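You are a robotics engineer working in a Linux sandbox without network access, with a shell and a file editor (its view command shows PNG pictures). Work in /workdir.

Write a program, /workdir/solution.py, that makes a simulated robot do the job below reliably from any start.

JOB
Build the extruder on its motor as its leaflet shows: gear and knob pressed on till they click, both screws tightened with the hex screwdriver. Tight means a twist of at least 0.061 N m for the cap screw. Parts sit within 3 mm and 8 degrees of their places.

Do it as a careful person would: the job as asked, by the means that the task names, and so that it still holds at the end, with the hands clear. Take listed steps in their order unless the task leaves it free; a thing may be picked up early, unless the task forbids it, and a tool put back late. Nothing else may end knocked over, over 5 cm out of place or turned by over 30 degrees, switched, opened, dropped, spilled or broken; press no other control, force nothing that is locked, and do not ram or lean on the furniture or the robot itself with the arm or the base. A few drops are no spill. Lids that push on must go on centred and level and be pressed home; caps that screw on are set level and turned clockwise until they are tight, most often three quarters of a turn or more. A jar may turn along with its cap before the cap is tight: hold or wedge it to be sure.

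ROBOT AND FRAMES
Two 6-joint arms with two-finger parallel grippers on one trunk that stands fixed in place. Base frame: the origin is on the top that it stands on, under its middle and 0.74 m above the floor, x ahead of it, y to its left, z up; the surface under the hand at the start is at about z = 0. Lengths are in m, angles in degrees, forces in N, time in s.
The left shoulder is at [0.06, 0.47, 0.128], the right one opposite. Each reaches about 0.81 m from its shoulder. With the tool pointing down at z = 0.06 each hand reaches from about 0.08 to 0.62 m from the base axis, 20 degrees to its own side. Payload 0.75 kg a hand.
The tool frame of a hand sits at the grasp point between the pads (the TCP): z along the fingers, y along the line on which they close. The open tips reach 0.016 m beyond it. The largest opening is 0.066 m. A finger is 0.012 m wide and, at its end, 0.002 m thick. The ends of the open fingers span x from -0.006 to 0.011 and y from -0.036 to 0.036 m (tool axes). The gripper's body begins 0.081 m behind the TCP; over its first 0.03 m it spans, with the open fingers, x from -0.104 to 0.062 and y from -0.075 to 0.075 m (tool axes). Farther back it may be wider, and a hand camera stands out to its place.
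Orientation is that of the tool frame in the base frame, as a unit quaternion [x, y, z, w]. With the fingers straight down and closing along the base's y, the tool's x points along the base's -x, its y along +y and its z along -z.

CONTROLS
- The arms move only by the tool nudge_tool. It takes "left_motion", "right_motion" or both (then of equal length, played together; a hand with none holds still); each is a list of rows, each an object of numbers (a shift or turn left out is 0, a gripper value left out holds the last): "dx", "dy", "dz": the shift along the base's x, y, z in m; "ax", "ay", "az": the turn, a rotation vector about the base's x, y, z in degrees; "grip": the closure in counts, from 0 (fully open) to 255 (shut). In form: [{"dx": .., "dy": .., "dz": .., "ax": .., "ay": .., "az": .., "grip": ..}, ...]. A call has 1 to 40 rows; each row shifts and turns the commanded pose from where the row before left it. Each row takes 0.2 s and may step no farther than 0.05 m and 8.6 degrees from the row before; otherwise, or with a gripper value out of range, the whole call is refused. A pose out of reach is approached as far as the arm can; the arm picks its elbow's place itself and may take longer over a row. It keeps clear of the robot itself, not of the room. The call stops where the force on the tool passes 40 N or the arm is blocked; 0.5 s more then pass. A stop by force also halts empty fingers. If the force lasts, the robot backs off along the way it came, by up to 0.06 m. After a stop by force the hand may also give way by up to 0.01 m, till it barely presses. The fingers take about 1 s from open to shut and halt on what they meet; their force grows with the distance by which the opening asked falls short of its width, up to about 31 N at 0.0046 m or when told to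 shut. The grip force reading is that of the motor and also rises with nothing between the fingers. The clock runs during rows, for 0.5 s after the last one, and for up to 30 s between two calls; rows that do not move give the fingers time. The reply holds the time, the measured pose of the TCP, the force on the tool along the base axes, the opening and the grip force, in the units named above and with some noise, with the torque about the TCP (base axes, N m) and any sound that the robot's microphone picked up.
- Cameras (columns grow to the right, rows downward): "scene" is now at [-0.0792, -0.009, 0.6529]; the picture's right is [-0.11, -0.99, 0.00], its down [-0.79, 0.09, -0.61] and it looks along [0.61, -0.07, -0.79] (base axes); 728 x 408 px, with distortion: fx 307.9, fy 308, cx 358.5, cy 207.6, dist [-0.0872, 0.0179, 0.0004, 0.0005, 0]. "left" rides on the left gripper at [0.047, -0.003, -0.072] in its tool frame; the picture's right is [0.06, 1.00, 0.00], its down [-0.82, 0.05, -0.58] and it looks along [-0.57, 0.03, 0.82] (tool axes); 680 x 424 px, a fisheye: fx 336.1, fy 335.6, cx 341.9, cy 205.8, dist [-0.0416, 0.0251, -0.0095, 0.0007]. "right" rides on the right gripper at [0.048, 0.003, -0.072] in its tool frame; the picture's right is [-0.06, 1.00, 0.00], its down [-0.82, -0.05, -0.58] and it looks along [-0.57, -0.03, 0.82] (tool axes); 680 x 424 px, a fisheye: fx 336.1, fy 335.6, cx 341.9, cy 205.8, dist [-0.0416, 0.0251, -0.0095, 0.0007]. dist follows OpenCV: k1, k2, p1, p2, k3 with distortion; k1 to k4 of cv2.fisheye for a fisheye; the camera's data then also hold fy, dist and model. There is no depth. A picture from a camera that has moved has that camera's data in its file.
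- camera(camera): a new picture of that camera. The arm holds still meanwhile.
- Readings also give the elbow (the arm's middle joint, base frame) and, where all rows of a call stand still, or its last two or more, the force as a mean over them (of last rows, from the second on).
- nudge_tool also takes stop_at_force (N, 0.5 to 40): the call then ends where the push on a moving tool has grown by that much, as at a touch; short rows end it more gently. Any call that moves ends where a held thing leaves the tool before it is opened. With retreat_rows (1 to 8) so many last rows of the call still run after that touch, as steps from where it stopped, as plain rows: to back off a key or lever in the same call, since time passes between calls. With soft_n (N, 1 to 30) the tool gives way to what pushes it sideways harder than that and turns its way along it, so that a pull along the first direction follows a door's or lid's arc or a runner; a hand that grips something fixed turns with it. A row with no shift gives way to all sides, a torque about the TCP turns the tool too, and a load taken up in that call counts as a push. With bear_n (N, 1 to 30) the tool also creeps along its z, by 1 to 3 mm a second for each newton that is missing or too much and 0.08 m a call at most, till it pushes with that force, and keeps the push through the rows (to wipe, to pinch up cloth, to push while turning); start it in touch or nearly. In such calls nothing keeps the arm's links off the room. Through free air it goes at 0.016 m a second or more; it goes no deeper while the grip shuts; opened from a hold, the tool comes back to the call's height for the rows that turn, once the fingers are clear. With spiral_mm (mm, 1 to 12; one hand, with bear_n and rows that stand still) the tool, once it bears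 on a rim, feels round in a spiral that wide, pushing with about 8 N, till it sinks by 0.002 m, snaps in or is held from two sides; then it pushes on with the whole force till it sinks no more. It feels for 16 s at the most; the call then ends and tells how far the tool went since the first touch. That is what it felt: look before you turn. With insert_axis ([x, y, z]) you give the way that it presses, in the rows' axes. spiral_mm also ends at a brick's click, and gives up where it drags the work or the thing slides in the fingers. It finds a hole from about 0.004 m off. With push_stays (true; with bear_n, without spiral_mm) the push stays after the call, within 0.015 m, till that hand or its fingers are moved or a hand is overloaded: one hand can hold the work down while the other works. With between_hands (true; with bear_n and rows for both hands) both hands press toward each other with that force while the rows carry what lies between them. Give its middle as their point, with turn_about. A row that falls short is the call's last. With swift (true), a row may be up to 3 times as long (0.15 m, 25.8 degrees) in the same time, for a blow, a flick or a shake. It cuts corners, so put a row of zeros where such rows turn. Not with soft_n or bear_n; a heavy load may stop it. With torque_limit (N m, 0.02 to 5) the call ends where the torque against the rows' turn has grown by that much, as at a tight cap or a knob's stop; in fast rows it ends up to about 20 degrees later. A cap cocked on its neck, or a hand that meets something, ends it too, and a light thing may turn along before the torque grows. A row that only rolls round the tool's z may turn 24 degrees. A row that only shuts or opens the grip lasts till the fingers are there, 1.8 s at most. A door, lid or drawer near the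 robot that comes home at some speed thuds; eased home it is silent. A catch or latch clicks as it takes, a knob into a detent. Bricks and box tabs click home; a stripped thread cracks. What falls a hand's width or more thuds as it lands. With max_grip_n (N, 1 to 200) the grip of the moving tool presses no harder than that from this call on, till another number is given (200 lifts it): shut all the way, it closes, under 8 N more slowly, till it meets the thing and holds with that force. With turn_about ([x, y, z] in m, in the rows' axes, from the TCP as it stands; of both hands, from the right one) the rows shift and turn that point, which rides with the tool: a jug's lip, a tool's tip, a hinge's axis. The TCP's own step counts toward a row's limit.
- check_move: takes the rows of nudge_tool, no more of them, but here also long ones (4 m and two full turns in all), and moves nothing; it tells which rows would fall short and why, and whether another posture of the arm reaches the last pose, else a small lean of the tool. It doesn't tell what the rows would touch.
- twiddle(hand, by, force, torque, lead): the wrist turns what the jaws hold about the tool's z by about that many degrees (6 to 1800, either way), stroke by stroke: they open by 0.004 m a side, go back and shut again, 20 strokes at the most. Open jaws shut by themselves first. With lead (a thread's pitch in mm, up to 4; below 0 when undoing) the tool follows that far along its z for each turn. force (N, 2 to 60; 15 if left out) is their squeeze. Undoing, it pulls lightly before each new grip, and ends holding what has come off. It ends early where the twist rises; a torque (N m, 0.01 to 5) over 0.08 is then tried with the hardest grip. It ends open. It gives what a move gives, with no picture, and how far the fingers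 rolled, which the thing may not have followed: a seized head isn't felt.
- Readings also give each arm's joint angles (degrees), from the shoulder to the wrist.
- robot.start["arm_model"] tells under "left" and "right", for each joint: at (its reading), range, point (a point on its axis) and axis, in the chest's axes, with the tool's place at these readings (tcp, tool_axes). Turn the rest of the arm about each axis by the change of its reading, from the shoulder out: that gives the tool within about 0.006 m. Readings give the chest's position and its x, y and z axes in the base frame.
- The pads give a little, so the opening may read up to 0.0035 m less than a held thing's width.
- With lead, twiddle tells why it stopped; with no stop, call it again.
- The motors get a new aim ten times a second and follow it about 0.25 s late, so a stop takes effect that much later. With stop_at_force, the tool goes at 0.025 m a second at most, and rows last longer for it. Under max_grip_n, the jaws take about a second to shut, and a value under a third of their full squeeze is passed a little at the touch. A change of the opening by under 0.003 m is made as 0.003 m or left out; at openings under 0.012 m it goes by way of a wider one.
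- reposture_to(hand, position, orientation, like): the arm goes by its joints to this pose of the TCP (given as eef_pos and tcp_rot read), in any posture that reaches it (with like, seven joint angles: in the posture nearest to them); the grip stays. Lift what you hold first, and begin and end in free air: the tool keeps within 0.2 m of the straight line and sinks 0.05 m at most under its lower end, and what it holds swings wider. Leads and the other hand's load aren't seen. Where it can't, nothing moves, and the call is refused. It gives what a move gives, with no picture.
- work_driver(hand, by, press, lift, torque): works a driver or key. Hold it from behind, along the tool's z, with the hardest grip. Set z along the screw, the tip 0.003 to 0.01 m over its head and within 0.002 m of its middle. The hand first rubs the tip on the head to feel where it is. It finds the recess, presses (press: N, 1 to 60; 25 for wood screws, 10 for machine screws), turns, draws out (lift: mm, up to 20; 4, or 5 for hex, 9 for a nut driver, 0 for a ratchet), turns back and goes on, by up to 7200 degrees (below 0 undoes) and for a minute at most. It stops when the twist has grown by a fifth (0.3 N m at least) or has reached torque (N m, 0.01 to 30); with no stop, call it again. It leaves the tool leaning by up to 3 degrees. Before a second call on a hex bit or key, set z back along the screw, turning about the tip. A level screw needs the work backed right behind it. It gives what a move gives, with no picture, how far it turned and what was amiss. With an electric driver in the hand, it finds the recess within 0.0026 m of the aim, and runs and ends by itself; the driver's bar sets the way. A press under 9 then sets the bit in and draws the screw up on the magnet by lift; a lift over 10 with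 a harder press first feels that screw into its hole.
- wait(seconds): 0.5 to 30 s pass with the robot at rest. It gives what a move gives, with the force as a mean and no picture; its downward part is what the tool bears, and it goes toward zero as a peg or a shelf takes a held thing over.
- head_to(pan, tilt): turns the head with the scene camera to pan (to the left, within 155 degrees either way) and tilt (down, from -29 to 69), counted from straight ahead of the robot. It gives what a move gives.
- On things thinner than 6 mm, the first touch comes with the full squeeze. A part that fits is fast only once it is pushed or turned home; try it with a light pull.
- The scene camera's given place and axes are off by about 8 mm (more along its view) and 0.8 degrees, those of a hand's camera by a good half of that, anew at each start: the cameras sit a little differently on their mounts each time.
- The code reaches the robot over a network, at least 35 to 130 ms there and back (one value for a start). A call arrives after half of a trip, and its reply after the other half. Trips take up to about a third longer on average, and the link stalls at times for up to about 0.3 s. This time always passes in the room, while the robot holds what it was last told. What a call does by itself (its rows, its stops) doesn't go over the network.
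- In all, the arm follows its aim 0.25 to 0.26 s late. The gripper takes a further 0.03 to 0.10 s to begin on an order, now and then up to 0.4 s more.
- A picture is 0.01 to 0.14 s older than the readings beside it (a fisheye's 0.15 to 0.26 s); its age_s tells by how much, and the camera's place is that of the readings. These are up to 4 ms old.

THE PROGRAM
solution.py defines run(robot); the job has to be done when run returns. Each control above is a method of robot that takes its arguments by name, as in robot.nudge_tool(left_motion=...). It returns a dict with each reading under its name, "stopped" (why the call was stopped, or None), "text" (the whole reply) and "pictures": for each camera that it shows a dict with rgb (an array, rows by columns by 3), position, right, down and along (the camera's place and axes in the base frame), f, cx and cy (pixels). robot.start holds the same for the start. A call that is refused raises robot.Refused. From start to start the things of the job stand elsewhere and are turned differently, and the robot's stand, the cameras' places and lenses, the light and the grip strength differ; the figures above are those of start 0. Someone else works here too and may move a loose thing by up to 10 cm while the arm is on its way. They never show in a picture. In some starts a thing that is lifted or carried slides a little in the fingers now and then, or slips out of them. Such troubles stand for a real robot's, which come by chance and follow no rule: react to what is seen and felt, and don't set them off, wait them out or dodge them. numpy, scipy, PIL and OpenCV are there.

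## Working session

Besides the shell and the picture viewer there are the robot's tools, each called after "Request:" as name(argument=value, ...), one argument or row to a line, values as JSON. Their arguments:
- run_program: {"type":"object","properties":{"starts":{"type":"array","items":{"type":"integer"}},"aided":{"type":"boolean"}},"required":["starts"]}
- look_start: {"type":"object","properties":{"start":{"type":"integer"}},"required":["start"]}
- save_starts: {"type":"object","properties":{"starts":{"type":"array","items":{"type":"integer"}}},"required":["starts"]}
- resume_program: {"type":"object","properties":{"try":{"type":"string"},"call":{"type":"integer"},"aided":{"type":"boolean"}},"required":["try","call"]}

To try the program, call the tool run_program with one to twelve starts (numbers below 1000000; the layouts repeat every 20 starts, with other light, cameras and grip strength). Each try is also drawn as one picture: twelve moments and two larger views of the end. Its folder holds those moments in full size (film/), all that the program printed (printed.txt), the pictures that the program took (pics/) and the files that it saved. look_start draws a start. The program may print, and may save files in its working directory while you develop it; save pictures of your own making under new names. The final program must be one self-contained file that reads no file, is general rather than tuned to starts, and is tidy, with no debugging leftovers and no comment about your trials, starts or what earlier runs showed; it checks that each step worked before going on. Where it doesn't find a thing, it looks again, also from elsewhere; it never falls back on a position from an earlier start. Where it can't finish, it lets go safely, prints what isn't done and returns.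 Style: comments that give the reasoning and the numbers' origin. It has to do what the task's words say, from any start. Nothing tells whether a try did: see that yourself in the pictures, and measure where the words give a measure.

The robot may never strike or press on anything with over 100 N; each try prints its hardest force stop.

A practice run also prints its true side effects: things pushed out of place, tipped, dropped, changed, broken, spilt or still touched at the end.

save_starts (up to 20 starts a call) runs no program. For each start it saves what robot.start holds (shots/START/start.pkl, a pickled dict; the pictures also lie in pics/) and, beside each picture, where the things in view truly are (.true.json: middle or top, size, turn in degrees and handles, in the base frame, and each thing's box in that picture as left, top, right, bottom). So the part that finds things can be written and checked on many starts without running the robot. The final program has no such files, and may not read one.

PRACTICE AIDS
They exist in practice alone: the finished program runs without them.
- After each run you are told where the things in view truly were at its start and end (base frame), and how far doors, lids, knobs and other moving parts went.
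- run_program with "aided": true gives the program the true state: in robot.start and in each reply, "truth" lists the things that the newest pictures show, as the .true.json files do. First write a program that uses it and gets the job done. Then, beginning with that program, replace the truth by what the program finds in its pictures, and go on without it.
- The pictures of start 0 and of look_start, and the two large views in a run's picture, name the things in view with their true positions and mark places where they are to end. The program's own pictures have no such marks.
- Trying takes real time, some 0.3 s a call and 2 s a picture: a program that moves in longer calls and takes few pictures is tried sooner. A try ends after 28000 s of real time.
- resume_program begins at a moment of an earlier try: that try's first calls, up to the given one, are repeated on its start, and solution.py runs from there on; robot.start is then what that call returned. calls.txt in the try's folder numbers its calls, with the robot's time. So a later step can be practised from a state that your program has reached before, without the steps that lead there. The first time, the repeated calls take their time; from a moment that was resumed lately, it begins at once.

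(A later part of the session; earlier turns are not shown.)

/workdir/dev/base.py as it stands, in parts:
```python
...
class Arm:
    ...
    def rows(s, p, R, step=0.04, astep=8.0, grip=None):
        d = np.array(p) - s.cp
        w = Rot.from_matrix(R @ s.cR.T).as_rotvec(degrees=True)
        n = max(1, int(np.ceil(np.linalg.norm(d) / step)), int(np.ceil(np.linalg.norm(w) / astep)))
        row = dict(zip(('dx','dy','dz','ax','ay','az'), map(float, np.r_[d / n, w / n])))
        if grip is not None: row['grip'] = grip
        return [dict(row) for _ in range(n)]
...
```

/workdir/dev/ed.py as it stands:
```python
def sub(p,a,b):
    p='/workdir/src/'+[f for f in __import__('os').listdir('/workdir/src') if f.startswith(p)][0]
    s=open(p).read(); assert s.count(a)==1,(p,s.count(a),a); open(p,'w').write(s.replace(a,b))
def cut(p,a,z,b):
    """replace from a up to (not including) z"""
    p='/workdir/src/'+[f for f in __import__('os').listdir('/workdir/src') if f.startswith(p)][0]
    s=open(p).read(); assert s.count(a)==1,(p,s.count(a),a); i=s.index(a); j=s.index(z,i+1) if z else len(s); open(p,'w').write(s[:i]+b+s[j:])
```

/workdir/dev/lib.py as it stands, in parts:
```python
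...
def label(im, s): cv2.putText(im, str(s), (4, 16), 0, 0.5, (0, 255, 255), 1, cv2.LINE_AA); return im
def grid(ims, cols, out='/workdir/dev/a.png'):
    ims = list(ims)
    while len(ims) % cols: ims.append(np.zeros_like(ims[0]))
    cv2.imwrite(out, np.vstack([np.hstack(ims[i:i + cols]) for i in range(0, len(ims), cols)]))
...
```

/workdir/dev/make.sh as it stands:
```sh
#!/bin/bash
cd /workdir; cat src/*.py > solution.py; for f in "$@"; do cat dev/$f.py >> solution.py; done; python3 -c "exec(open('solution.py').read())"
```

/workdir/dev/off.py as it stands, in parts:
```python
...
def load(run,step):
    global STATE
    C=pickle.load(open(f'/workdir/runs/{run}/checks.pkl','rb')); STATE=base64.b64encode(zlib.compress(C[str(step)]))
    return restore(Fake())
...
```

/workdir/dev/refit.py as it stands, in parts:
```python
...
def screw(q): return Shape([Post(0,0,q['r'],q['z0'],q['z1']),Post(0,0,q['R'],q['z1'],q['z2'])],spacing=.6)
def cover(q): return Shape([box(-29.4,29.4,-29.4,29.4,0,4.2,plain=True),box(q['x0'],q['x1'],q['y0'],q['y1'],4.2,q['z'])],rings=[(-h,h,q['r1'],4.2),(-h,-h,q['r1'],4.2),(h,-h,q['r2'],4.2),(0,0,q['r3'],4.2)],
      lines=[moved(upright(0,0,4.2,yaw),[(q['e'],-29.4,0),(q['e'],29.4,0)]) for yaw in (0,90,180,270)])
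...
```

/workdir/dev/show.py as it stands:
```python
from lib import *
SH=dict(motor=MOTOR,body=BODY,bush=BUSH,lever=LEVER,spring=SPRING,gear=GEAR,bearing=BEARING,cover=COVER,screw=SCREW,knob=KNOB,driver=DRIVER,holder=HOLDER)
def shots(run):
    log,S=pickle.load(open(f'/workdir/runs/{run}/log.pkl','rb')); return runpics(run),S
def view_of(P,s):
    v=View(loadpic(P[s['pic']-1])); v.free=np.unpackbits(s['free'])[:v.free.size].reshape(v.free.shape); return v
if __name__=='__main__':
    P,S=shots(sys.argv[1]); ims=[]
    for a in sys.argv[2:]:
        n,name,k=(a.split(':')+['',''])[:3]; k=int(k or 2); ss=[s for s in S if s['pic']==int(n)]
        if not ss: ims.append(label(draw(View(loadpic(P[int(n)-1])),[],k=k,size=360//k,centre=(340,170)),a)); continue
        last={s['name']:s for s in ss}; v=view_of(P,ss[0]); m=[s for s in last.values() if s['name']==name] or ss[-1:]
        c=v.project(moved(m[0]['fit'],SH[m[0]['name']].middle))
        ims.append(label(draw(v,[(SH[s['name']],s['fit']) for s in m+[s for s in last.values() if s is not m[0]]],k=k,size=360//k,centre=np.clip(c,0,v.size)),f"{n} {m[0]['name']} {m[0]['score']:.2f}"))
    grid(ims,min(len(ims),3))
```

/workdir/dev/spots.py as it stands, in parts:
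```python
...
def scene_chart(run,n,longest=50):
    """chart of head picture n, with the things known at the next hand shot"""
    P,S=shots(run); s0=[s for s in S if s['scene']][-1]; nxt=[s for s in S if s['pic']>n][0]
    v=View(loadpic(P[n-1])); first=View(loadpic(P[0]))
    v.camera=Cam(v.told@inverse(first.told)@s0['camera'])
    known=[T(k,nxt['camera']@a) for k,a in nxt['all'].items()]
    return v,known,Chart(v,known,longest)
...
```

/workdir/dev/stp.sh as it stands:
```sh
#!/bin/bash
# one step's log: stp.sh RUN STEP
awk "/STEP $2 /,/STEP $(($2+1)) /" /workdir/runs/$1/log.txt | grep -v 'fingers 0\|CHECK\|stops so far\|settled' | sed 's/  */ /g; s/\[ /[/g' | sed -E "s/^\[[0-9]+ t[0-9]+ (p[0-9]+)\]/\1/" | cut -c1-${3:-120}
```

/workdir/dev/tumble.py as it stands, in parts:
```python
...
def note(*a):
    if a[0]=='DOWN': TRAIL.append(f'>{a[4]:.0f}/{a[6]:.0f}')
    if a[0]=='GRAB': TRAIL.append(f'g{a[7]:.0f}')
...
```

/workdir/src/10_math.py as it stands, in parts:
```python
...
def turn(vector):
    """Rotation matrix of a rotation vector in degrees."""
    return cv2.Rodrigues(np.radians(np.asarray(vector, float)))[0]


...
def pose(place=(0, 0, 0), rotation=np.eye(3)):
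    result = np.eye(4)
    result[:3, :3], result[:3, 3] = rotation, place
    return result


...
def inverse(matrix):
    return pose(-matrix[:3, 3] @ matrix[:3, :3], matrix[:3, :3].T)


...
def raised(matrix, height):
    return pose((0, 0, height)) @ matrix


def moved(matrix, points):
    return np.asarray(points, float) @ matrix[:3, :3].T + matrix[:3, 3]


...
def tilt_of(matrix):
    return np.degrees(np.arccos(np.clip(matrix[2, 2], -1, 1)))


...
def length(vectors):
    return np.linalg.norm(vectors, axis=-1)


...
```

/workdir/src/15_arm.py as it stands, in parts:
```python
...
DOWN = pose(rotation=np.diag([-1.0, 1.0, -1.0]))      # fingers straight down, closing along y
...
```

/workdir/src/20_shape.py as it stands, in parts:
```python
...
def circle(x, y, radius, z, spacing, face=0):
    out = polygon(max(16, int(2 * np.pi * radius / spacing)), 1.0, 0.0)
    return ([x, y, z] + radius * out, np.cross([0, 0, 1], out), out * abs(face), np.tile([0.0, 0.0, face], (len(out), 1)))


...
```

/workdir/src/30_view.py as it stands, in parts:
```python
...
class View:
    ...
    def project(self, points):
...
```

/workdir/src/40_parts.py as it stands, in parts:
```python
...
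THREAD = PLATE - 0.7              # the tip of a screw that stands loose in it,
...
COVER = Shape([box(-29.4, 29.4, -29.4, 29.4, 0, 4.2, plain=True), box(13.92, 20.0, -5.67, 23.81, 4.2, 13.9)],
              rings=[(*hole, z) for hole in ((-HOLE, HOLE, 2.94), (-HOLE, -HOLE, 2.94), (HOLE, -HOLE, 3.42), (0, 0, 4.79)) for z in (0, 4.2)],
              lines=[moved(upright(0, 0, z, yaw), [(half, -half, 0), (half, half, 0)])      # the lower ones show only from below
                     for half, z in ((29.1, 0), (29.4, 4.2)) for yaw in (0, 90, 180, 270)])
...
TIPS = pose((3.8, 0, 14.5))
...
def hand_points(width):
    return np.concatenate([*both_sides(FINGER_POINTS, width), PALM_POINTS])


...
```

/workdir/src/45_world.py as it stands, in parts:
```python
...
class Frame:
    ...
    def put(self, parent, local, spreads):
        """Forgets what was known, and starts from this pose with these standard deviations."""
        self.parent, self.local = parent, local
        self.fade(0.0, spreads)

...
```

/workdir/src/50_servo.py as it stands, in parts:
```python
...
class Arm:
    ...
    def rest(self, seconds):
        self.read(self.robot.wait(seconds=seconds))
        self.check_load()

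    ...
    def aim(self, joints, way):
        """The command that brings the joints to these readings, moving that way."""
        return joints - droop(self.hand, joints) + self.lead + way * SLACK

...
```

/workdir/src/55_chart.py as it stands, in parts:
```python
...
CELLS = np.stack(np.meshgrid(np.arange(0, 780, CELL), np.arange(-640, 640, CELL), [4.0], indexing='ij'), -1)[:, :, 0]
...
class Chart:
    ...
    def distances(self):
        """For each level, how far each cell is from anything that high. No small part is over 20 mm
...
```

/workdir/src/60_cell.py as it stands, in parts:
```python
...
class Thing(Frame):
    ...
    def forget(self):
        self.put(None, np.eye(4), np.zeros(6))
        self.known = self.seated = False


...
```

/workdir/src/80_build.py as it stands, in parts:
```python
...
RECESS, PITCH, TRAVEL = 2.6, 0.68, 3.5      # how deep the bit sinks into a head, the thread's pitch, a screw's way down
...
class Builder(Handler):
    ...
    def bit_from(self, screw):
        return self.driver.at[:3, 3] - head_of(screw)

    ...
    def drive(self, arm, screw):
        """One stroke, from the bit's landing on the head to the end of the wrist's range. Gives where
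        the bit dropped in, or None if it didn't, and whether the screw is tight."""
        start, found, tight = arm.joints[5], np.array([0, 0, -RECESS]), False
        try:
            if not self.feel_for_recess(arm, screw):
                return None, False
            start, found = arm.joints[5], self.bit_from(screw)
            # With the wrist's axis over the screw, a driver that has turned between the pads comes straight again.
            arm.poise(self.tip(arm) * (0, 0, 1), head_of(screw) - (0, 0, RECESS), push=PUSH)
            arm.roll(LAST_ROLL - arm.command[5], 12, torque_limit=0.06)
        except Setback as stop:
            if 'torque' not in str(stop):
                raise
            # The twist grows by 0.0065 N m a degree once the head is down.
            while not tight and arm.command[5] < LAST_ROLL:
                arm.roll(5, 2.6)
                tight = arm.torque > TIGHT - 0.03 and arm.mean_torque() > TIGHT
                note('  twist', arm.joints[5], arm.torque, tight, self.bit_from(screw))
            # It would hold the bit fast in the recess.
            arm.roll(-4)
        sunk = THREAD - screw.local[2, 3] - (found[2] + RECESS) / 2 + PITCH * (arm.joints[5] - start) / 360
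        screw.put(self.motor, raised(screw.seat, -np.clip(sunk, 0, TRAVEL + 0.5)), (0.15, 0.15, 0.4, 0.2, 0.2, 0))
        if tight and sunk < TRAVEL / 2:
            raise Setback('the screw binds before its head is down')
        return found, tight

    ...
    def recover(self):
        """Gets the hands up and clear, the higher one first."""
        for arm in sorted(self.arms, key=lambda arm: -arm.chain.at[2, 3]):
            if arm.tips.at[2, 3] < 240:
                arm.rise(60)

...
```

```bash
cd /workdir/dev; ./stp.sh 038_start43 12 150 | grep -v 'see \(motor\|cover\|body\|lever\)' | head -80
```

```text
p135 STEP 12 tighten a screw
p136 see driver 0.56 281 m 0.34 [-0.28 -0.25 1.65 -0.23 0.06 0.11] 0.2s
p136 see screw 0.68 47 m 0.00 [-0.15 0.29 -0.12 -0.07 -0.05 -0. ] 0.0s
p137 see driver 0.50 281 m 0.32 [0.1 -0.63 1.7 -0.16 -0.05 0.14] 0.2s
p137 see screw 0.00 0 m 0.00 [0. -0. 0. -0. 0. -0.] 0.0s
p137 landed 1 [0.18 -0.23 3.12] lead [0. 0. 0. 0. 0. 0.]
p137 touched [-0.26 -0.77 -0.17] [1.8 -2.93 12.65]
p138 see driver 0.51 281 m 0.31 [0.09 -0.38 1.38 -0.03 -0.02 -0. ] 0.3s
p138 see screw 0.86 31 m 0.00 [0.14 -0.11 -0.08 0.03 0.05 -0. ] 0.0s
p138 tip -0.70 1.7754774 astray 1.46 hover 10.64
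p138 landed 2 [0.24 -0.53 1.69] lead [0.04 0. -0. -0.03 0.02 0. ]
p138 feel [-0.03 0.27 -1.31] 0.00 11.60
p138 feel [-0.17 -0.43 -2.73] 0.01 10.10
p138 stroke 0 miss 0 axis 0.85 aim [-0.07 -0.17] z 0.00
p139 see driver 0.52 279 m 0.31 [-0.12 -1.02 1.48 -0.31 0.09 0.02] 0.3s
p139 see screw 0.73 36 m 0.00 [-0.06 0.08 0.04 -0.04 -0.04 -0. ] 0.0s
p139 tip 0.30 2.845905 astray 1.28 hover 7.76
p139 landed 2 [0.43 -0.51 1.06] lead [0.05 0. -0.03 -0.02 -0.03 0. ]
p139 feel [0.2 0.01 -1.44] 0.00 6.60
p139 stroke 1 miss 0 axis 0.15 aim [0.04 -0.1 ] z 0.00
p140 see driver 0.53 281 m 0.31 [-0.23 -0.37 1.48 0. 0.14 -0.03] 0.3s
p140 see screw 0.76 35 m 0.00 [0.13 0.1 0.02 -0.05 0.09 -0.01] 0.0s
p140 tip -0.10 2.3183324 astray 1.31 hover 8.04
p140 landed 1 [-0.23 -0.5 0.41] lead [0.05 0. -0.03 -0.02 -0.03 0. ]
p140 feel [0.19 0.06 -2.41] 0.03 5.10
p140 stroke 2 miss 0 axis 0.23 aim [0.1 -0.04] z -0.44
p141 see driver 0.50 284 m 0.31 [0.25 -0.94 1.55 -0.26 -0.12 0.07] 0.3s
p141 see screw 0.84 35 m 0.00 [0.06 0.06 0.01 -0.03 0.04 -0.01] 0.0s
p141 tip 0.20 2.3554246 astray 0.35 hover 8.42
p141 landed 2 [0.57 -0.33 0.21] lead [0.06 0. -0.07 -0. -0. 0. ]
p141 feel [1.17 -0.3 -1.11] 0.02 7.40
p141 feel [0.99 -0.84 -0.96] 0.05 7.50
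p141 feel [0.96 -1.09 -1.08] 0.01 6.40
p141 feel [0.35 -1.26 -1.14] 0.02 5.70
p141 feel [-0.12 -1.46 -1.22] 0.02 8.80
p141 feel [-0.53 -1.1 -1.23] 0.01 8.60
p141 stroke 3 miss 1 axis 0.58 aim [0.1 -0.04] z -0.42
p142 see driver 0.49 289 m 0.32 [0.1 -1.21 1.42 -0.5 -0.04 0.03] 0.3s
p142 see screw 0.84 35 m 0.00 [0.15 0.04 -0.02 -0.02 0.1 -0.01] 0.0s
p142 tip -0.30 2.0188558 astray 0.76 hover 10.01
p142 landed 5 [0.25 -0.41 1.53] lead [0.03 0. -0.32 -0.1 0.18 0. ]
p142 feel [-0.59 -1.32 -1.35] -0.01 6.30
p142 feel [-0.54 -1.53 -1.27] 0.01 10.70
p142 feel [-1.15 -1.47 -1.33] 0.04 9.40
p142 feel [-1.28 -1.35 -1.35] 0.04 11.10
p142 feel [-1.62 -1.05 -1.34] -0.01 6.00
p142 feel [-1.68 -0.86 -1.44] 0.02 7.00
p142 stroke 4 miss 0 axis 0.68 aim [-0.61 -0.37] z -0.24
p143 see driver 0.49 287 m 0.32 [0.78 -0.88 1.73 -0.27 -0.39 -0.02] 0.3s
p143 see screw 0.85 35 m 0.00 [0.04 0.12 0.05 -0.07 0.03 -0.01] 0.0s
p143 tip 0.30 2.228707 astray 0.35 hover 9.27
p143 landed 4 [-0.12 -0.41 0.16] lead [0.05 0. -0.07 -0.07 0.12 0. ]
p143 feel [-1.18 -0.93 -2.23] 0.01 9.20
p143 stroke 5 miss 0 axis 1.19 aim [-0.84 -0.59] z -0.58
p144 see driver 0.52 292 m 0.32 [0.43 -0.87 1.64 -0.35 -0.22 -0.05] 0.3s
p144 see screw 0.82 36 m 0.00 [0.13 0.1 0.02 -0.06 0.09 -0.01] 0.0s
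p144 tip 0.30 2.476658 astray 0.85 hover 9.62
p144 landed 1 [0.49 0.08 3.31] lead [0.05 0. -0.07 -0.07 0.12 0. ]
p144 feel [-0.75 -0.6 -3.78] 0.01 1.80
p144 ! nudge_tool stopped in row 19 (left hand): the torque grew by the amount asked; the commanded pose is now the measured one | stopped in row 19 (
p144 twist 73.68 0.06 False [1.27 1.8 -5.81]
p144 twist 78.47 0.05 False [1.57 1.91 -5.92]
p144 twist 83.19 0.13 False [1.66 1.71 -5.9 ]
p144 twist 88.25 0.15 True [1.91 1.61 -6.04]
p144 SETBACK tighten a screw the screw binds before its head is down
p145 see driver 0.51 278 m 0.33 [1.33 -1.94 1.62 -1.03 -0.71 0.13] 0.3s
p145 see screw 0.58 46 m 0.00 [-0.11 -0.02 -0.05 0.01 -0.08 0. ] 0.0s
p146 see driver 0.49 280 m 0.32 [-0.2 -0.19 1.48 0.05 0.07 0.11] 0.2s
p146 see screw 0.82 14 m 0.00 [0.13 0.03 0. -0.01 0.09 -0.01] 0.0s
p146 landed 6 [0.29 -0.03 2.4 ] lead [-0.09 0. -0.34 -0.01 0.19 0. ]
p146 touched [0.43 -0.2 -0.5 ] [1.31 -2.04 12.4 ]
p147 see driver 0.52 274 m 0.30 [0.03 0.29 1.13 0.37 0. -0.09] 0.3s
p147 see screw 0.79 35 m 0.00 [-0.08 0.14 0.07 -0.08 -0.05 -0. ] 0.0s
p147 tip -0.10 2.3894663 astray 1.69 hover 10.20
p147 landed 8 [0.74 -1.25 2.43] lead [0.11 0. 0.01 0. 0.05 0. ]
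p147 feel [0.17 -0.15 -2.84] -0.03 2.70
p147 ! nudge_tool stopped in row 7 (left hand): the torque grew by the amount asked; the commanded pose is now the measured one | stopped in row 7 (le
p147 twist -86.08 0.04 False [-0.02 -0.01 -4.51]
p147 twist -81.58 0.10 False [0.17 -0.31 -4.52]
p147 twist -77.38 0.27 True [-0.08 -0.18 -4.51]
```

```bash
cd /workdir/dev; cat > t8.py <<'E'
from lib import *
for run in sorted(glob.glob('/workdir/runs/038_*')):
    log,S=pickle.load(open(run+'/log.pkl','rb')); rows=[]; out=[]
    for k,(n,kw,r) in enumerate(log):
        if kw.get('torque_limit')==0.06:
            h='left' if 'left_motion' in kw else 'right'
            rows.append((log[k-2][2][h+'_eef_pos'][2]*1000, r[h+'_eef_pos'][2]*1000))
            if r.get('stopped'):
                a=np.array(rows); a-=a[-1,1]; out.append('  in '+' '.join(f'{x:4.1f}' for x in a[:,0])+'  | end '+' '.join(f'{x:4.1f}' for x in a[:,1])); rows=[]
    print(run[-7:]); print('\n'.join(out))
E
python3 t8.py; cat ../runs/03[4-8]_*/log.txt | grep ' twist ' | awk '{for(i=1;i<=NF;i++) if($i=="twist") print $(i+2)}' | sort -n | tail -8 | xargs; grep -il 'crack' ../runs/0*/log.txt | head
```

```text
start16
  in  3.9  3.4  2.4  1.9  2.6  0.3  0.0  | end  3.2  2.5  1.8  1.3  0.5 -0.3  0.0
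  in  4.1  3.5  3.1  2.1  1.5  0.8 -0.1  | end  3.6  2.9  2.2  1.5  0.8  0.0  0.0
start18

start40
  in  4.6  4.9  2.2  3.6  0.9  0.1  | end  3.2  2.4  1.8  1.0  0.3  0.0
  in  3.9  3.2  2.7  2.0  2.9  2.0  0.0  | end  3.2  2.5  1.9  1.2  0.2 -0.3  0.0
start41
  in  4.1  3.3  2.6  1.9  1.2  0.5 -0.1  | end  3.3  2.5  2.0  1.3  0.6 -0.2  0.0
  in  3.8  3.1  2.4  1.9  1.2  0.4 -0.1  | end  3.1  2.4  1.8  1.2  0.2 -0.2  0.0
start43
  in  4.4  3.5  2.9  2.0  1.3  0.9  0.0  | end  3.7  2.7  2.1  1.3  0.6  0.0  0.0
  in  4.3  5.2  4.2  4.6  4.2  2.3  | end  3.4  2.9  2.1  2.6  3.3  0.0
  in  1.8  | end  0.0
start47
  in  4.0  3.2  2.4  1.6  0.8  0.2  | end  3.3  2.4  1.9  1.1  0.3  0.0
  in  0.5  2.7  2.0  1.2  0.5  | end -0.2  2.1  1.4  0.7  0.0
  in -0.1  | end  0.0
start54
  in  4.2  3.6  3.2  2.0  1.2  0.5  0.0  | end  3.3  2.6  2.0  1.4  0.7  0.0  0.0
  in  3.7  3.1  2.5  1.8  1.3  0.4  | end  3.1  2.7  1.8  1.4  0.5  0.0
start57
  in  4.1  3.6  2.9  2.6  1.4  0.7  0.1  | end  3.6  2.8  2.2  1.3  0.8  0.0  0.0
  in  4.1  3.2  2.5  1.9  1.3  0.5  | end  3.1  2.5  2.0  1.3  0.7  0.0
start66
  in -6.6 -2.8  2.7  1.5  1.1  0.2  | end -8.8 -3.4  2.0  0.9  0.2  0.0
  in -2.5 -3.7 -1.4  1.4  0.5  | end -3.6 -4.2 -2.1  0.8  0.0
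  in -0.1  | end  0.0
start68
  in -2.1  0.6 -0.6  0.6 -0.1  | end -3.3 -0.4 -1.2  0.0  0.0
  in -5.5 -5.3 -6.5 -3.8 -1.6 -0.1  | end -6.0 -6.7 -7.4 -5.0 -4.0  0.0
start71
  in  4.2  3.5  3.2  2.1  2.8  2.6  0.0  | end  3.3  2.9  2.1  1.3  0.8  0.1  0.0
  in  3.6  3.0  2.2  1.4  2.3  1.6  | end  3.2  2.2  1.5  0.6  0.0  0.0
start73
  in  5.0  4.8  4.1  1.8  2.4  1.9  | end  3.0  2.3  1.7  1.2  0.5  0.0
  in  3.8  3.3  2.3  2.7  3.0  0.4  | end  3.1  2.5  1.9  1.1  0.4  0.0
0.20 0.20 0.20 0.20 0.20 0.20 0.23 0.27
```

```bash
cd /workdir/dev; cat > /tmp/e1.py <<'E'
from ed import *
sub('80','''        sunk = THREAD - screw.local[2, 3] - (found[2] + RECESS) / 2 + PITCH * (arm.joints[5] - start) / 360
        screw.put(self.motor, raised(screw.seat, -np.clip(sunk, 0, TRAVEL + 0.5)), (0.15, 0.15, 0.4, 0.2, 0.2, 0))
        if tight and sunk < TRAVEL / 2:
''','''        # How far down the screw is now, by the bit's height and by how far it was turned.
        felt, counted = THREAD - screw.local[2, 3] + np.array([-self.bit_from(screw)[2] - RECESS, PITCH * (arm.joints[5] - start) / 360])
        note('  sunk', felt, counted)
        screw.put(self.motor, raised(screw.seat, -np.clip((felt + counted) / 2, 0, TRAVEL + 0.5)), (0.15, 0.15, 0.4, 0.2, 0.2, 0))
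        if tight and max(felt, counted) < TRAVEL / 2:
''')
sub('80','''arm.joints[5], np.array([0, 0, -RECESS]), False''','''arm.joints[5], np.zeros(3), False''')
E
PYTHONPATH=. python3 /tmp/e1.py; cat > pre1.py <<'E'
def PRE(b):
    for arm in b.arms:
        arm.load = None; arm.rest(0.5); arm.command = arm.aim(arm.joints, 0); arm.moves = 1
    b.cover.forget(); b.cover.upset = True
    b.recover()
E
./make.sh wrap state pre1; sed -n 383,387p ../runs/038_start18/calls.txt
```

```text
383 583.4 s camera
384 592.0 s nudge_tool
385 593.5 s wait
386 595.7 s nudge_tool
387 599.5 s nudge_tool
```

Request:
resume_program(
  try="038_start18",
  call=385,
)

```text
start 18: the program ran to its end; ended at 3218 s after 1014 calls; force stops 0; side effects: none; picture: runs/039_start18/film.png
truly, at the start (base frame, m): extruder body middle [0.369, 0.111, 0.011], turned -95.0 degrees; pivot bush middle [0.309, 0.108, 0.008], turned -16.0 degrees; tension lever middle [0.197, 0.15, 0.007], turned 2.0 degrees; idler bearing middle [0.228, -0.05, 0.004], turned 166.0 degrees; extruder cover middle [0.398, 0.229, 0.007], turned -175.0 degrees; pressure spring middle [0.219, -0.221, 0.005], turned -10.0 degrees; cap screw middle [0.395, -0.2, 0.022], turned 90.0 degrees; cap screw middle [0.395, -0.234, 0.022], turned 90.0 degrees; drive gear middle [0.078, -0.203, 0.007], turned -59.0 degrees; feed knob middle [0.432, 0.006, 0.007], turned -138.0 degrees; spent cartridge middle [0.342, 0.335, 0.028], turned -78.0 degrees; hex screwdriver middle [0.393, -0.281, 0.076], turned -90.0 degrees; spring rest middle [0.295, -0.27, 0.003], turned -90.0 degrees; extruder leaflet middle [0.598, 0.022, 0.133], turned -90.0 degrees; new cartridge middle [0.311, 0.433, 0.028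], turned -155.0 degrees; fan hood middle [0.44, 0.43, 0.02], turned -96.0 degrees
truly, at the end (base frame, m): extruder body middle [0.339, -0.031, 0.071], turned -90.0 degrees; tension lever middle [0.354, -0.026, 0.073], turned -90.0 degrees; idler bearing middle [0.341, -0.052, 0.076], turned 17.0 degrees; extruder cover middle [0.164, 0.045, 0.03], turned -60.0 degrees; pressure spring middle [0.344, -0.009, 0.072], turned 90.0 degrees; cap screw middle [0.395, -0.2, 0.022], turned 90.0 degrees; cap screw middle [0.395, -0.234, 0.022], turned 90.0 degrees; drive gear middle [0.34, -0.03, 0.074], turned 49.0 degrees; feed knob middle [0.439, 0.04, 0.007], turned -151.0 degrees; hex screwdriver middle [0.393, -0.281, 0.076], turned -90.0 degrees; spent cartridge middle [0.342, 0.335, 0.028], turned -78.0 degrees; new cartridge middle [0.327, 0.416, 0.028], turned -162.0 degrees; spring rest middle [0.295, -0.27, 0.003], turned -90.0 degrees; fan hood middle [0.44, 0.43, 0.02], turned -96.0 degrees; filter tub middle [0.33, 0.59, 0.033], turned -90.0 degrees
Trying again to put in the cover: the fingers shut to 20.2 mm on the cover
Trying again to put in the cover: the cover slipped out of the fingers
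Trying again to put in the cover: the cover slipped out of the fingers
Giving up at step 8: the cover is nowhere to be seen.
sim 3218 s, 1373 calls, 225 pictures, cpu 1162 s
```

```bash
cd /workdir/dev; ./stp.sh 039_start18 8 130 | awk '/see cover/ && $4<0.4 {next} /lead cover/ {next} {print}' | head -120
```

```text
p0 STEP 8 put in the cover
p2 see cover 0.58 364 m 0.81 [-1.33 -10.47 3.97 -4.19 1.01 2.4 ] 1.5s
p2 see cover 0.58 364 m 0.73 [-0.03 0.16 4.62 -5.08 1.22 -0.09] 0.4s
p3 see cover 0.62 364 m 0.81 [-2. -4.41 4.79 -0.03 0.22 -0.02] 0.1s
p3 PLAN cover right inf best put 0.68 lean 12.00 tilt 165.14
p3 GRAB right 30.99 (-10, 0, 0) from top 154.11 tilt 11.11
p4 see cover 0.63 315 m 0.57 [-1.9 -3.79 5.17 -0.31 0.22 0.02] 0.1s
p5 see cover 0.62 315 m -0.12 [-0.77 -1. 2.6 0.05 0.48 0.02] 0.1s
p6 see cover 0.56 312 m -0.58 [-0.45 -1.29 1.83 0.03 -0.36 -0.74] 0.1s
p6 took cover [-0.01 2.09 -2.33 -10.24 -0. -0.7 ] width 20.20
p6 SETBACK put in the cover the fingers shut to 20.2 mm on the cover
p8 see cover 0.60 391 m 0.72 [-1.82 -4.39 -0.03 0.29 0.16 96.98] 1.3s
p8 see cover 0.60 391 m 0.75 [0.06 -0.02 -0.07 0.17 0.31 0.09] 0.3s
p9 see cover 0.72 315 m 0.71 [-0.78 -1.34 2.19 -0.41 -0.19 -0.32] 0.1s
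p9 PLAN cover right inf best put 0.69 lean 12.00 tilt 167.31
p9 GRAB right 28.99 (10, 0, 0) from top 161.20 tilt 10.40
p10 see cover 0.71 315 m -0.17 [-0.71 -0.47 0.85 -0.62 -0.15 -0.09] 0.1s
p11 see cover 0.66 315 m -0.20 [-0.27 -0.32 0.65 -0.55 -0.07 -0.11] 0.1s
p12 took cover [-0.73 0.33 0.39 10.21 0.13 -0.08] width 57.10
p13 held [0. 0. -6. 0. 0. 0.] 57.10
p13 DOWN 67.29 [215.74 2.46 23.76] tilt 135.00 fall 0.00 hand 29.13
p13 ! nudge_tool stopped in row 23 (right hand): the held thing left the tool; the commanded pose is now the measured one | stoppe
p13 SETBACK put in the cover the cover slipped out of the fingers
p15 see cover 0.50 350 m 0.67 [1.67 5.06 12.31 -0.01 0.01 -9.41] 1.0s
p15 see cover 0.86 266 m 0.66 [-0.17 5.48 2.83 -0.33 0.11 80.71] 0.4s
p15 see cover 0.86 266 m 0.62 [-0.02 0.03 2.82 -0.29 -0.16 0.02] 0.2s
p16 see cover 0.61 364 m 0.79 [-0.91 -0.22 1.16 -0.58 -0.44 -0.09] 0.1s
p16 PLAN cover right inf best put 0.69 lean 12.00 tilt 166.65
p16 GRAB right 21.79 (0, 0, 0) from top 140.00 tilt 26.67
p17 see cover 0.70 339 m 0.62 [1.21 -1.1 -0.08 -0.51 0.17 -0.16] 0.1s
p18 see cover 0.64 345 m 0.49 [0.5 -0.33 -0.23 -0.01 0.18 -0.06] 0.1s
p19 see cover 0.63 325 m 0.37 [0.33 0.15 -0.21 0.08 0.18 -0.1 ] 0.1s
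p19 took cover [0.75 0.58 0.35 -0.41 0.24 -0.07] width 58.00
p20 see cover 0.57 347 m 0.00 [-0.05 -0.9 0.61 0.53 -0.36 -0.29] 0.2s
p20 see cover 0.57 347 m 0.00 [-0.05 -0.89 0.61 0.53 -0.37 -0.3 ] 0.2s
p20 see cover 0.56 347 m 0.00 [0.26 0.54 0.19 0.13 -0.1 -0.27] 3.8s
p20 held [0.14 -0.04 -6.05 0.14 -0.57 0.04] 58.00
p20 DOWN 52.52 [173.45 33.97 29.51] tilt 90.00 fall 0.00 hand 50.80
p20 ! nudge_tool stopped in row 15 (right hand): the held thing left the tool; the commanded pose is now the measured one | stoppe
p20 SETBACK put in the cover the cover slipped out of the fingers
p22 see cover 0.46 352 m 0.69 [1.79 3.15 5.34 -0.05 -0.05 -147.91] 1.1s
p22 see cover 0.79 364 m 0.66 [1.1 4.37 2.48 -0.7 0.16 31.93] 0.5s
p22 see cover 0.79 364 m 0.64 [0.01 0.09 2.45 -0.76 -0. -0.01] 0.1s
p23 see cover 0.70 364 m 0.77 [-0.08 0. 0.41 0.23 0.49 -0.12] 0.1s
p23 PLAN cover right inf best put 0.69 lean 12.00 tilt 166.74
p23 GRAB right 21.25 (0, 0, 0) from top 140.00 tilt 26.74
p24 see cover 0.70 339 m 0.66 [0.7 -0.17 -0.9 -0.28 -0.11 0.08] 0.1s
p25 see cover 0.66 343 m 0.54 [0.99 0.15 -1.19 -0.07 -0.07 -0.03] 0.1s
p26 see cover 0.63 329 m 0.40 [1.44 0.47 -1.27 0.08 -0.01 -0.05] 0.1s
p26 took cover [1.19 -0.52 -0.13 -0.29 0.3 0.09] width 58.00
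p27 see cover 0.58 347 m 0.00 [1.38 0.89 -0.35 0.06 -0.04 0.16] 0.2s
p27 see cover 0.58 347 m 0.00 [1.41 0.9 -0.36 0.07 -0.05 0.19] 0.2s
p27 see cover 0.58 347 m 0.00 [1.4 0.9 -0.35 0.07 -0.05 0.19] 3.5s
p27 held [-0.51 0. -6.06 -0.02 -0.01 -0.03] 58.00
p27 DOWN 52.42 [173.48 33.98 29.42] tilt 90.00 fall 0.00 hand 50.31
p28 see cover 0.51 349 m 0.00 [-1.12 1.46 -1.52 1.92 1.18 0.31] 0.1s
p28 lower -0.38 lag -0.38 push 1.81
p29 see cover 0.43 328 m 0.20 [-0.15 2.22 -1.18 0.08 0.03 118.45] 0.5s
p29 see cover 0.70 315 m 0.16 [-2.34 1.73 2.52 0.05 1.72 -61.01] 0.5s
p29 see cover 0.70 315 m 0.16 [0.16 -0.1 2.53 0.86 1.39 0.02] 0.1s
p30 see cover 0.59 364 m -0.11 [-0.34 0.05 1.18 -0.27 -0.65 -0.1 ] 0.1s
p30 PLAN cover right inf best put 0.69 lean 12.00 tilt 166.44
p30 GRAB left 22.01 (0, 0, 0) from top 148.00 tilt 18.45
p31 see cover 0.71 315 m 0.74 [-0.98 1.28 1.6 -0.01 -0.14 0.01] 0.1s
p32 see cover 0.68 341 m 0.60 [-1.29 1.88 1.78 -0.56 -0.3 0.04] 0.1s
p33 see cover 0.65 320 m 0.41 [-0.73 0.58 1.23 0.21 -0.06 -0.02] 0.1s
p33 took cover [0.57 -0.36 0.72 0.32 0.03 -0.09] width 58.00
p34 see cover 0.55 345 m 0.00 [-0.45 0.61 0.73 0.08 -0.07 -0.45] 0.2s
p34 see cover 0.55 345 m 0.00 [-0.45 0.61 0.73 0.08 -0.08 -0.46] 0.2s
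p34 see cover 0.55 345 m 0.00 [-0.46 0.61 0.73 0.08 -0.07 -0.48] 0.9s
p34 held [-0.04 0.01 -6.12 -0.01 -0.06 0.17] 58.00
p34 DOWN 55.08 [176.02 43.48 29.41] tilt 90.00 fall 4.00 hand 58.08
p35 see cover 0.64 345 m 0.00 [0.37 0.29 1.67 0.24 -0.07 -0.37] 0.1s
p35 lower 0.29 lag -1.57 push -1.10
p39 see cover 0.56 344 m -0.25 [-5.81 -24.53 -22.02 0.06 0.03 24.61] 1.1s
p39 see cover 0.56 364 m -0.30 [-8.53 -22.81 -13.73 -0.26 -0.3 -65.39] 1.1s
p53 see cover 0.42 315 m -0.85 [13.66 4.65 -10.02 1.39 -1.01 0.36] 1.2s
p66 see cover 0.64 305 m -0.19 [-9.9 -12.3 -5.15 -5.58 7.61 93.9 ] 7.3s
p92 see cover 0.49 336 m -0.27 [0.43 -14.33 -18.23 -0.11 -0.07 -156.33] 1.2s
p92 see cover 0.54 364 m -0.26 [-1.24 -14.43 -13.55 2.09 -0.28 -64.6 ] 1.2s
p93 see cover 0.40 364 m 0.43 [18.89 8.43 10.28 -0.23 2.4 175.75] 1.1s
p102 see cover 0.59 352 m -0.30 [-6.99 -21.69 -19.31 0.14 0.05 -65.36] 1.3s
p102 see cover 0.52 364 m -0.24 [-7.46 -25. -19.06 -0.2 -0.89 -65.17] 1.2s
p115 see cover 0.43 315 m -0.84 [14.24 5.7 -11.08 0.95 -1.06 0.16] 1.3s
p129 see cover 0.67 261 m 0.08 [-1.39 5.22 -16.35 -26.23 -10.71 5.7 ] 1.6s
p129 see cover 0.67 261 m 0.08 [-1.39 5.22 -16.35 -26.23 -10.71 5.7 ] 1.8s
p149 see cover 0.40 395 m 0.42 [5.31 0.13 -11.41 -2.64 8.01 -0.4 ] 2.1s
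p149 see cover 0.42 341 m 0.24 [15.88 -0.24 -10.58 -5.45 -19.93 -0.97] 1.4s
p149 see cover 0.42 341 m 0.24 [15.88 -0.24 -10.58 -5.45 -19.93 -0.97] 1.4s
p150 see cover 0.48 294 m 0.49 [8.76 -1.66 4.35 -0.39 -23.91 -0.72] 1.5s
p150 see cover 0.41 269 m 0.52 [8.09 -3.19 3.81 3.77 -31.84 -0.85] 2.0s
p150 see cover 0.48 294 m 0.49 [8.76 -1.66 4.35 -0.39 -23.91 -0.72] 1.4s
p155 see cover 0.51 336 m -0.27 [1.17 -15.9 -16.14 -0. -0.07 -155.52] 1.3s
p155 see cover 0.53 364 m -0.27 [-0.74 -15.84 -13.15 0.59 -1.26 -65.18] 1.3s
p158 see cover 0.57 336 m -0.23 [4.23 -17.73 -11.87 0.01 0.12 -162.58] 1.2s
p158 see cover 0.51 364 m -0.21 [2.22 -17.93 -10.93 -0.67 -1.89 -72.54] 1.2s
p163 see cover 0.41 275 m 0.54 [5.59 3.06 -14.12 5.35 26.97 1.54] 1.4s
p163 see cover 0.41 275 m 0.54 [5.59 3.06 -14.12 5.35 26.97 1.54] 1.4s
p177 see cover 0.40 264 m 1.01 [-2.38 6.67 18.37 -9.56 -22.21 -0.81] 1.5s
p177 see cover 0.40 264 m 1.01 [-2.38 6.67 18.37 -9.56 -22.21 -0.81] 1.5s
p209 see cover 0.41 402 m 0.37 [4.44 -0.16 -10.69 -3.08 12.85 -0.66] 2.5s
p209 see cover 0.40 334 m 0.21 [15.54 -0.55 -10.04 -12.49 -19.66 -2.43] 1.5s
p209 see cover 0.41 402 m 0.37 [4.44 -0.16 -10.69 -3.08 12.85 -0.66] 2.1s
p210 see cover 0.48 297 m 0.49 [7.44 -1.12 4.38 -0.71 -23.25 -0.6 ] 1.9s
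p210 see cover 0.40 270 m 0.51 [6.82 -2.44 3.61 0.95 -30.55 -1.78] 1.9s
p210 see cover 0.48 297 m 0.49 [7.44 -1.12 4.38 -0.71 -23.25 -0.6 ] 1.9s
p217 see cover 0.57 324 m -0.29 [-0.61 -29.29 -13.49 0.01 0.15 107.14] 1.2s
p217 see cover 0.54 315 m -0.29 [-2.77 -29.43 -21.45 -0.44 -0.52 -162.59] 1.2s
p218 see cover 0.40 364 m 0.42 [13.71 7.86 8.43 -0.08 2.61 176.12] 1.3s
p218 see cover 0.41 364 m 0.47 [-4.44 0.81 10.38 -4.44 -22.67 -0.16] 1.7s
p218 see cover 0.41 364 m 0.47 [-4.44 0.81 10.38 -4.44 -22.67 -0.16] 1.7s
p225 UNFINISHED the cover is nowhere to be seen
```

```bash
cd /workdir/dev; python3 - <<'E'
from show import *
P,S=shots('039_start18'); print(len(P),P[0])
for s in S:
    if s['pic'] in (36,66,67,68,129,130,131) : print(s['pic'],round(s['score'],2),moved(s['camera']@s['fit'],COVER.middle),round(tilt_of(s['camera']@s['fit'])),'cam',s['camera'][:3,3])
log,_=pickle.load(open('../runs/039_start18/log.pkl','rb')); pic=0
for n,kw,r in log:
    pic+=n=='camera'
    if 'left_eef_pos' in r:
        p=np.array(r['left_eef_pos'])*1000
        if length(p[:2]-(311,433))<90 and p[2]<110 and n=='nudge_tool' and len(kw.get('left_motion',[]))>1: print('near',pic,p,r['left_wrist_force'])
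E
python3 show.py 039_start18 36:cover:1 66:cover:1 129:cover:1
```

```text
225 /workdir/runs/039_start18/pics/437_scene.png
36 0.16 [153.86  22.22  -6.88] 0 cam [154.96  88.04 183.96]
36 0.22 [154.36  22.7    2.51] 167 cam [154.96  88.04 183.96]
66 0.27 [ 682.93 -146.41    3.06] 0 cam [ 628.93 -338.42   62.54]
66 0.64 [ 669.16 -179.7    -1.12] 159 cam [ 628.93 -338.42   62.54]
66 0.15 [ 687.97 -144.61    0.86] 0 cam [ 628.93 -338.42   62.54]
66 0.17 [ 679.47 -154.83   -1.86] 169 cam [ 628.93 -338.42   62.54]
67 0.02 [ 314.83 -110.38   -2.64] 0 cam [ 323.3  -184.06  169.78]
67 0.0 [ 316.46 -122.09   -5.63] 168 cam [ 323.3  -184.06  169.78]
67 0.0 [ 328.05 -142.62   -3.54] 0 cam [ 323.3  -184.06  169.78]
67 0.0 [ 326.35 -144.59   -7.03] 167 cam [ 323.3  -184.06  169.78]
129 0.27 [ 682.62 -147.68    3.17] 0 cam [ 625.6  -338.19   63.28]
129 0.12 [ 682.9  -167.82   -0.25] 162 cam [ 625.6  -338.19   63.28]
129 0.27 [ 689.67 -134.49   -1.93] 0 cam [ 625.6  -338.19   63.28]
129 0.18 [ 682.03 -154.02   -2.26] 170 cam [ 625.6  -338.19   63.28]
129 0.22 [ 680.18 -161.08   -3.99] 167 cam [ 625.6  -338.19   63.28]
129 0.22 [ 682.55 -140.28   -9.39] 171 cam [ 625.6  -338.19   63.28]
129 0.67 [ 682.   -151.97  -12.3 ] 159 cam [ 625.6  -338.19   63.28]
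129 0.31 [ 684.99 -142.5   -11.35] 151 cam [ 625.6  -338.19   63.28]
129 0.67 [ 682.   -151.97  -12.3 ] 159 cam [ 625.6  -338.19   63.28]
130 0.17 [ 681.45 -148.75   -8.75] 159 cam [ 601.44 -338.59  130.99]
131 0.18 [ 681.17 -149.59   -8.59] 159 cam [ 601.44 -338.65  132.  ]
near 38 [307.4 453.4 100.7] [4.0, -1.2, -0.7]
near 91 [300.3 448.1 103.9] [-0.1, -0.2, -0.3]
near 101 [305.1 453.5 100.7] [4.0, -0.3, 0.7]
near 154 [298.5 448.5  98.1] [0.6, -0.4, 1.6]
near 157 [312.6 434.7 100. ] [0.4, -1.2, 2.1]
near 216 [316.6 444.   99.9] [-3.1, -0.1, -0.5]
```

View /workdir/dev/a.png

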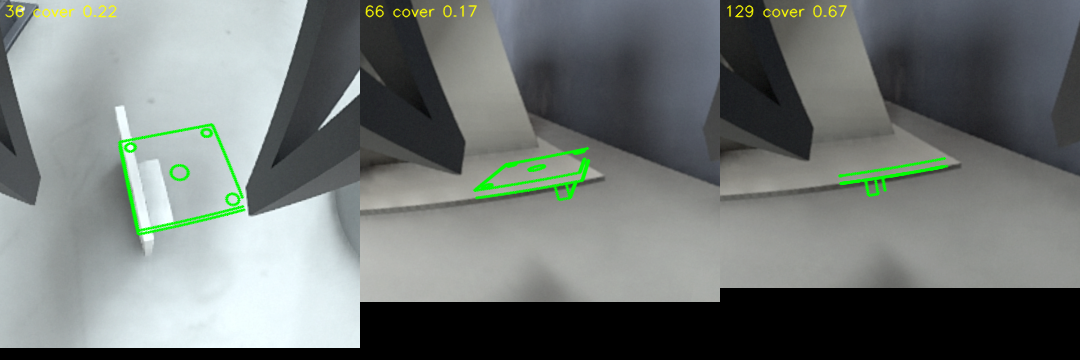

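```bash
cd /workdir/dev; python3 - <<'E'
from show import *
P,S=shots('039_start18'); ims=[]
for i,p in enumerate(P):
    if 'scene' in p: ims.append(label(cv2.imread(p)[70:190,130:260].copy(),i+1))
grid([cv2.resize(i,None,fx=1.3,fy=1.3) for i in ims],6)
E
```

```text
(no output)
```

View /workdir/dev/a.png

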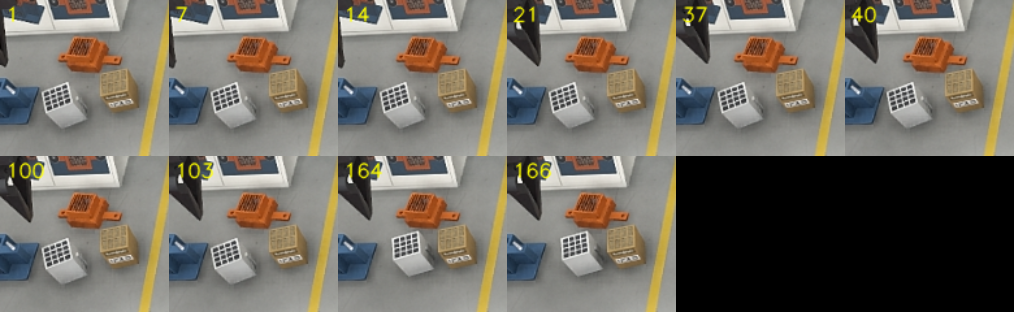

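```bash
cd /workdir/dev; python3 - <<'E'
from show import *
log,_=pickle.load(open('../runs/039_start18/log.pkl','rb')); pic=0; last=None
for n,kw,r in log:
    pic+=n=='camera'
    rows=kw.get('left_motion',[])
    if len(rows)>1 and last is not None:
        at=last.copy(); best=(99,)
        for i,x in enumerate(rows):
            at=pose(at[:3,3]+[1000*x.get(k,0) for k in('dx','dy','dz')], turn([x.get(k,0) for k in('ax','ay','az')])@at[:3,:3])
            pts=moved(at@TIPS,hand_points(66)); d=np.maximum(length(pts[:,:2]-(311,433))-28,pts[:,2]-56)
            if d.min()<best[0]: best=(round(d.min()),i,len(rows),pts[d.argmin()],round(tilt_of(at@DOWN)))
        if best[0]<25: print(pic,best,'from',last[:3,3],'to',np.array(r['left_eef_pos'])*1000)
    if 'left_eef_pos' in r: last=pose(1000*np.array(r['left_eef_pos']),Rotation.from_quat(r['left_tcp_rot']).as_matrix())
E
cat > t8.py <<'E'
from spots import *
v,known,ch=scene_chart('039_start18',103)
d=ch.distances(); h=(d<0).sum(-1)*20
im=cv2.remap(v.rgb,np.float32(v.project(moved(inverse(v.camera.at),CELLS))),None,cv2.INTER_LINEAR)[...,::-1].copy()
g=cv2.applyColorMap(np.uint8(np.clip(h*2,0,255)),cv2.COLORMAP_JET)
for x in (im,g): cv2.circle(x,(int((433+640)/2),int(311/2)),14,(0,255,0),1)
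cv2.imwrite('a.png',np.hstack([im[::-1,::-1][60:,:520],g[::-1,::-1][60:,:520]]))
E
python3 t8.py
```

```text
91 (11, 18, 40, array([282.69, 411.34,  67.43]), 19) from [192.9 357.6  65.7] to [300.3 448.1 103.9]
155 (0, 14, 35, array([286.53, 423.51,  56.47]), 18) from [298.5 448.5  97.6] to [194.5 354.9  66.4]
157 (22, 5, 6, array([307.12, 403.03,  77.6 ]), 12) from [267.6 339.5 161.2] to [312.6 434.7 100. ]
215 (10, 22, 40, array([272.6 , 434.46,  66.31]), 21) from [234.4 541.9 101.9] to [198.6 368.   67.5]
216 (7, 19, 40, array([288.95, 411.06,  63.11]), 19) from [190.3 360.2  66.6] to [316.6 444.   99.9]Traceback (most recent call last):
  File "/workdir/dev/t8.py", line 2, in <module>
    v,known,ch=scene_chart('039_start18',103)
               ~~~~~~~~~~~^^^^^^^^^^^^^^^^^^^
  File "/workdir/dev/spots.py", line 8, in scene_chart
    P,S=shots(run); s0=[s for s in S if s['scene']][-1]; nxt=[s for s in S if s['pic']>n][0]
                       ~~~~~~~~~~~~~~~~~~~~~~~~~~~~^^^^
IndexError: list index out of range
```

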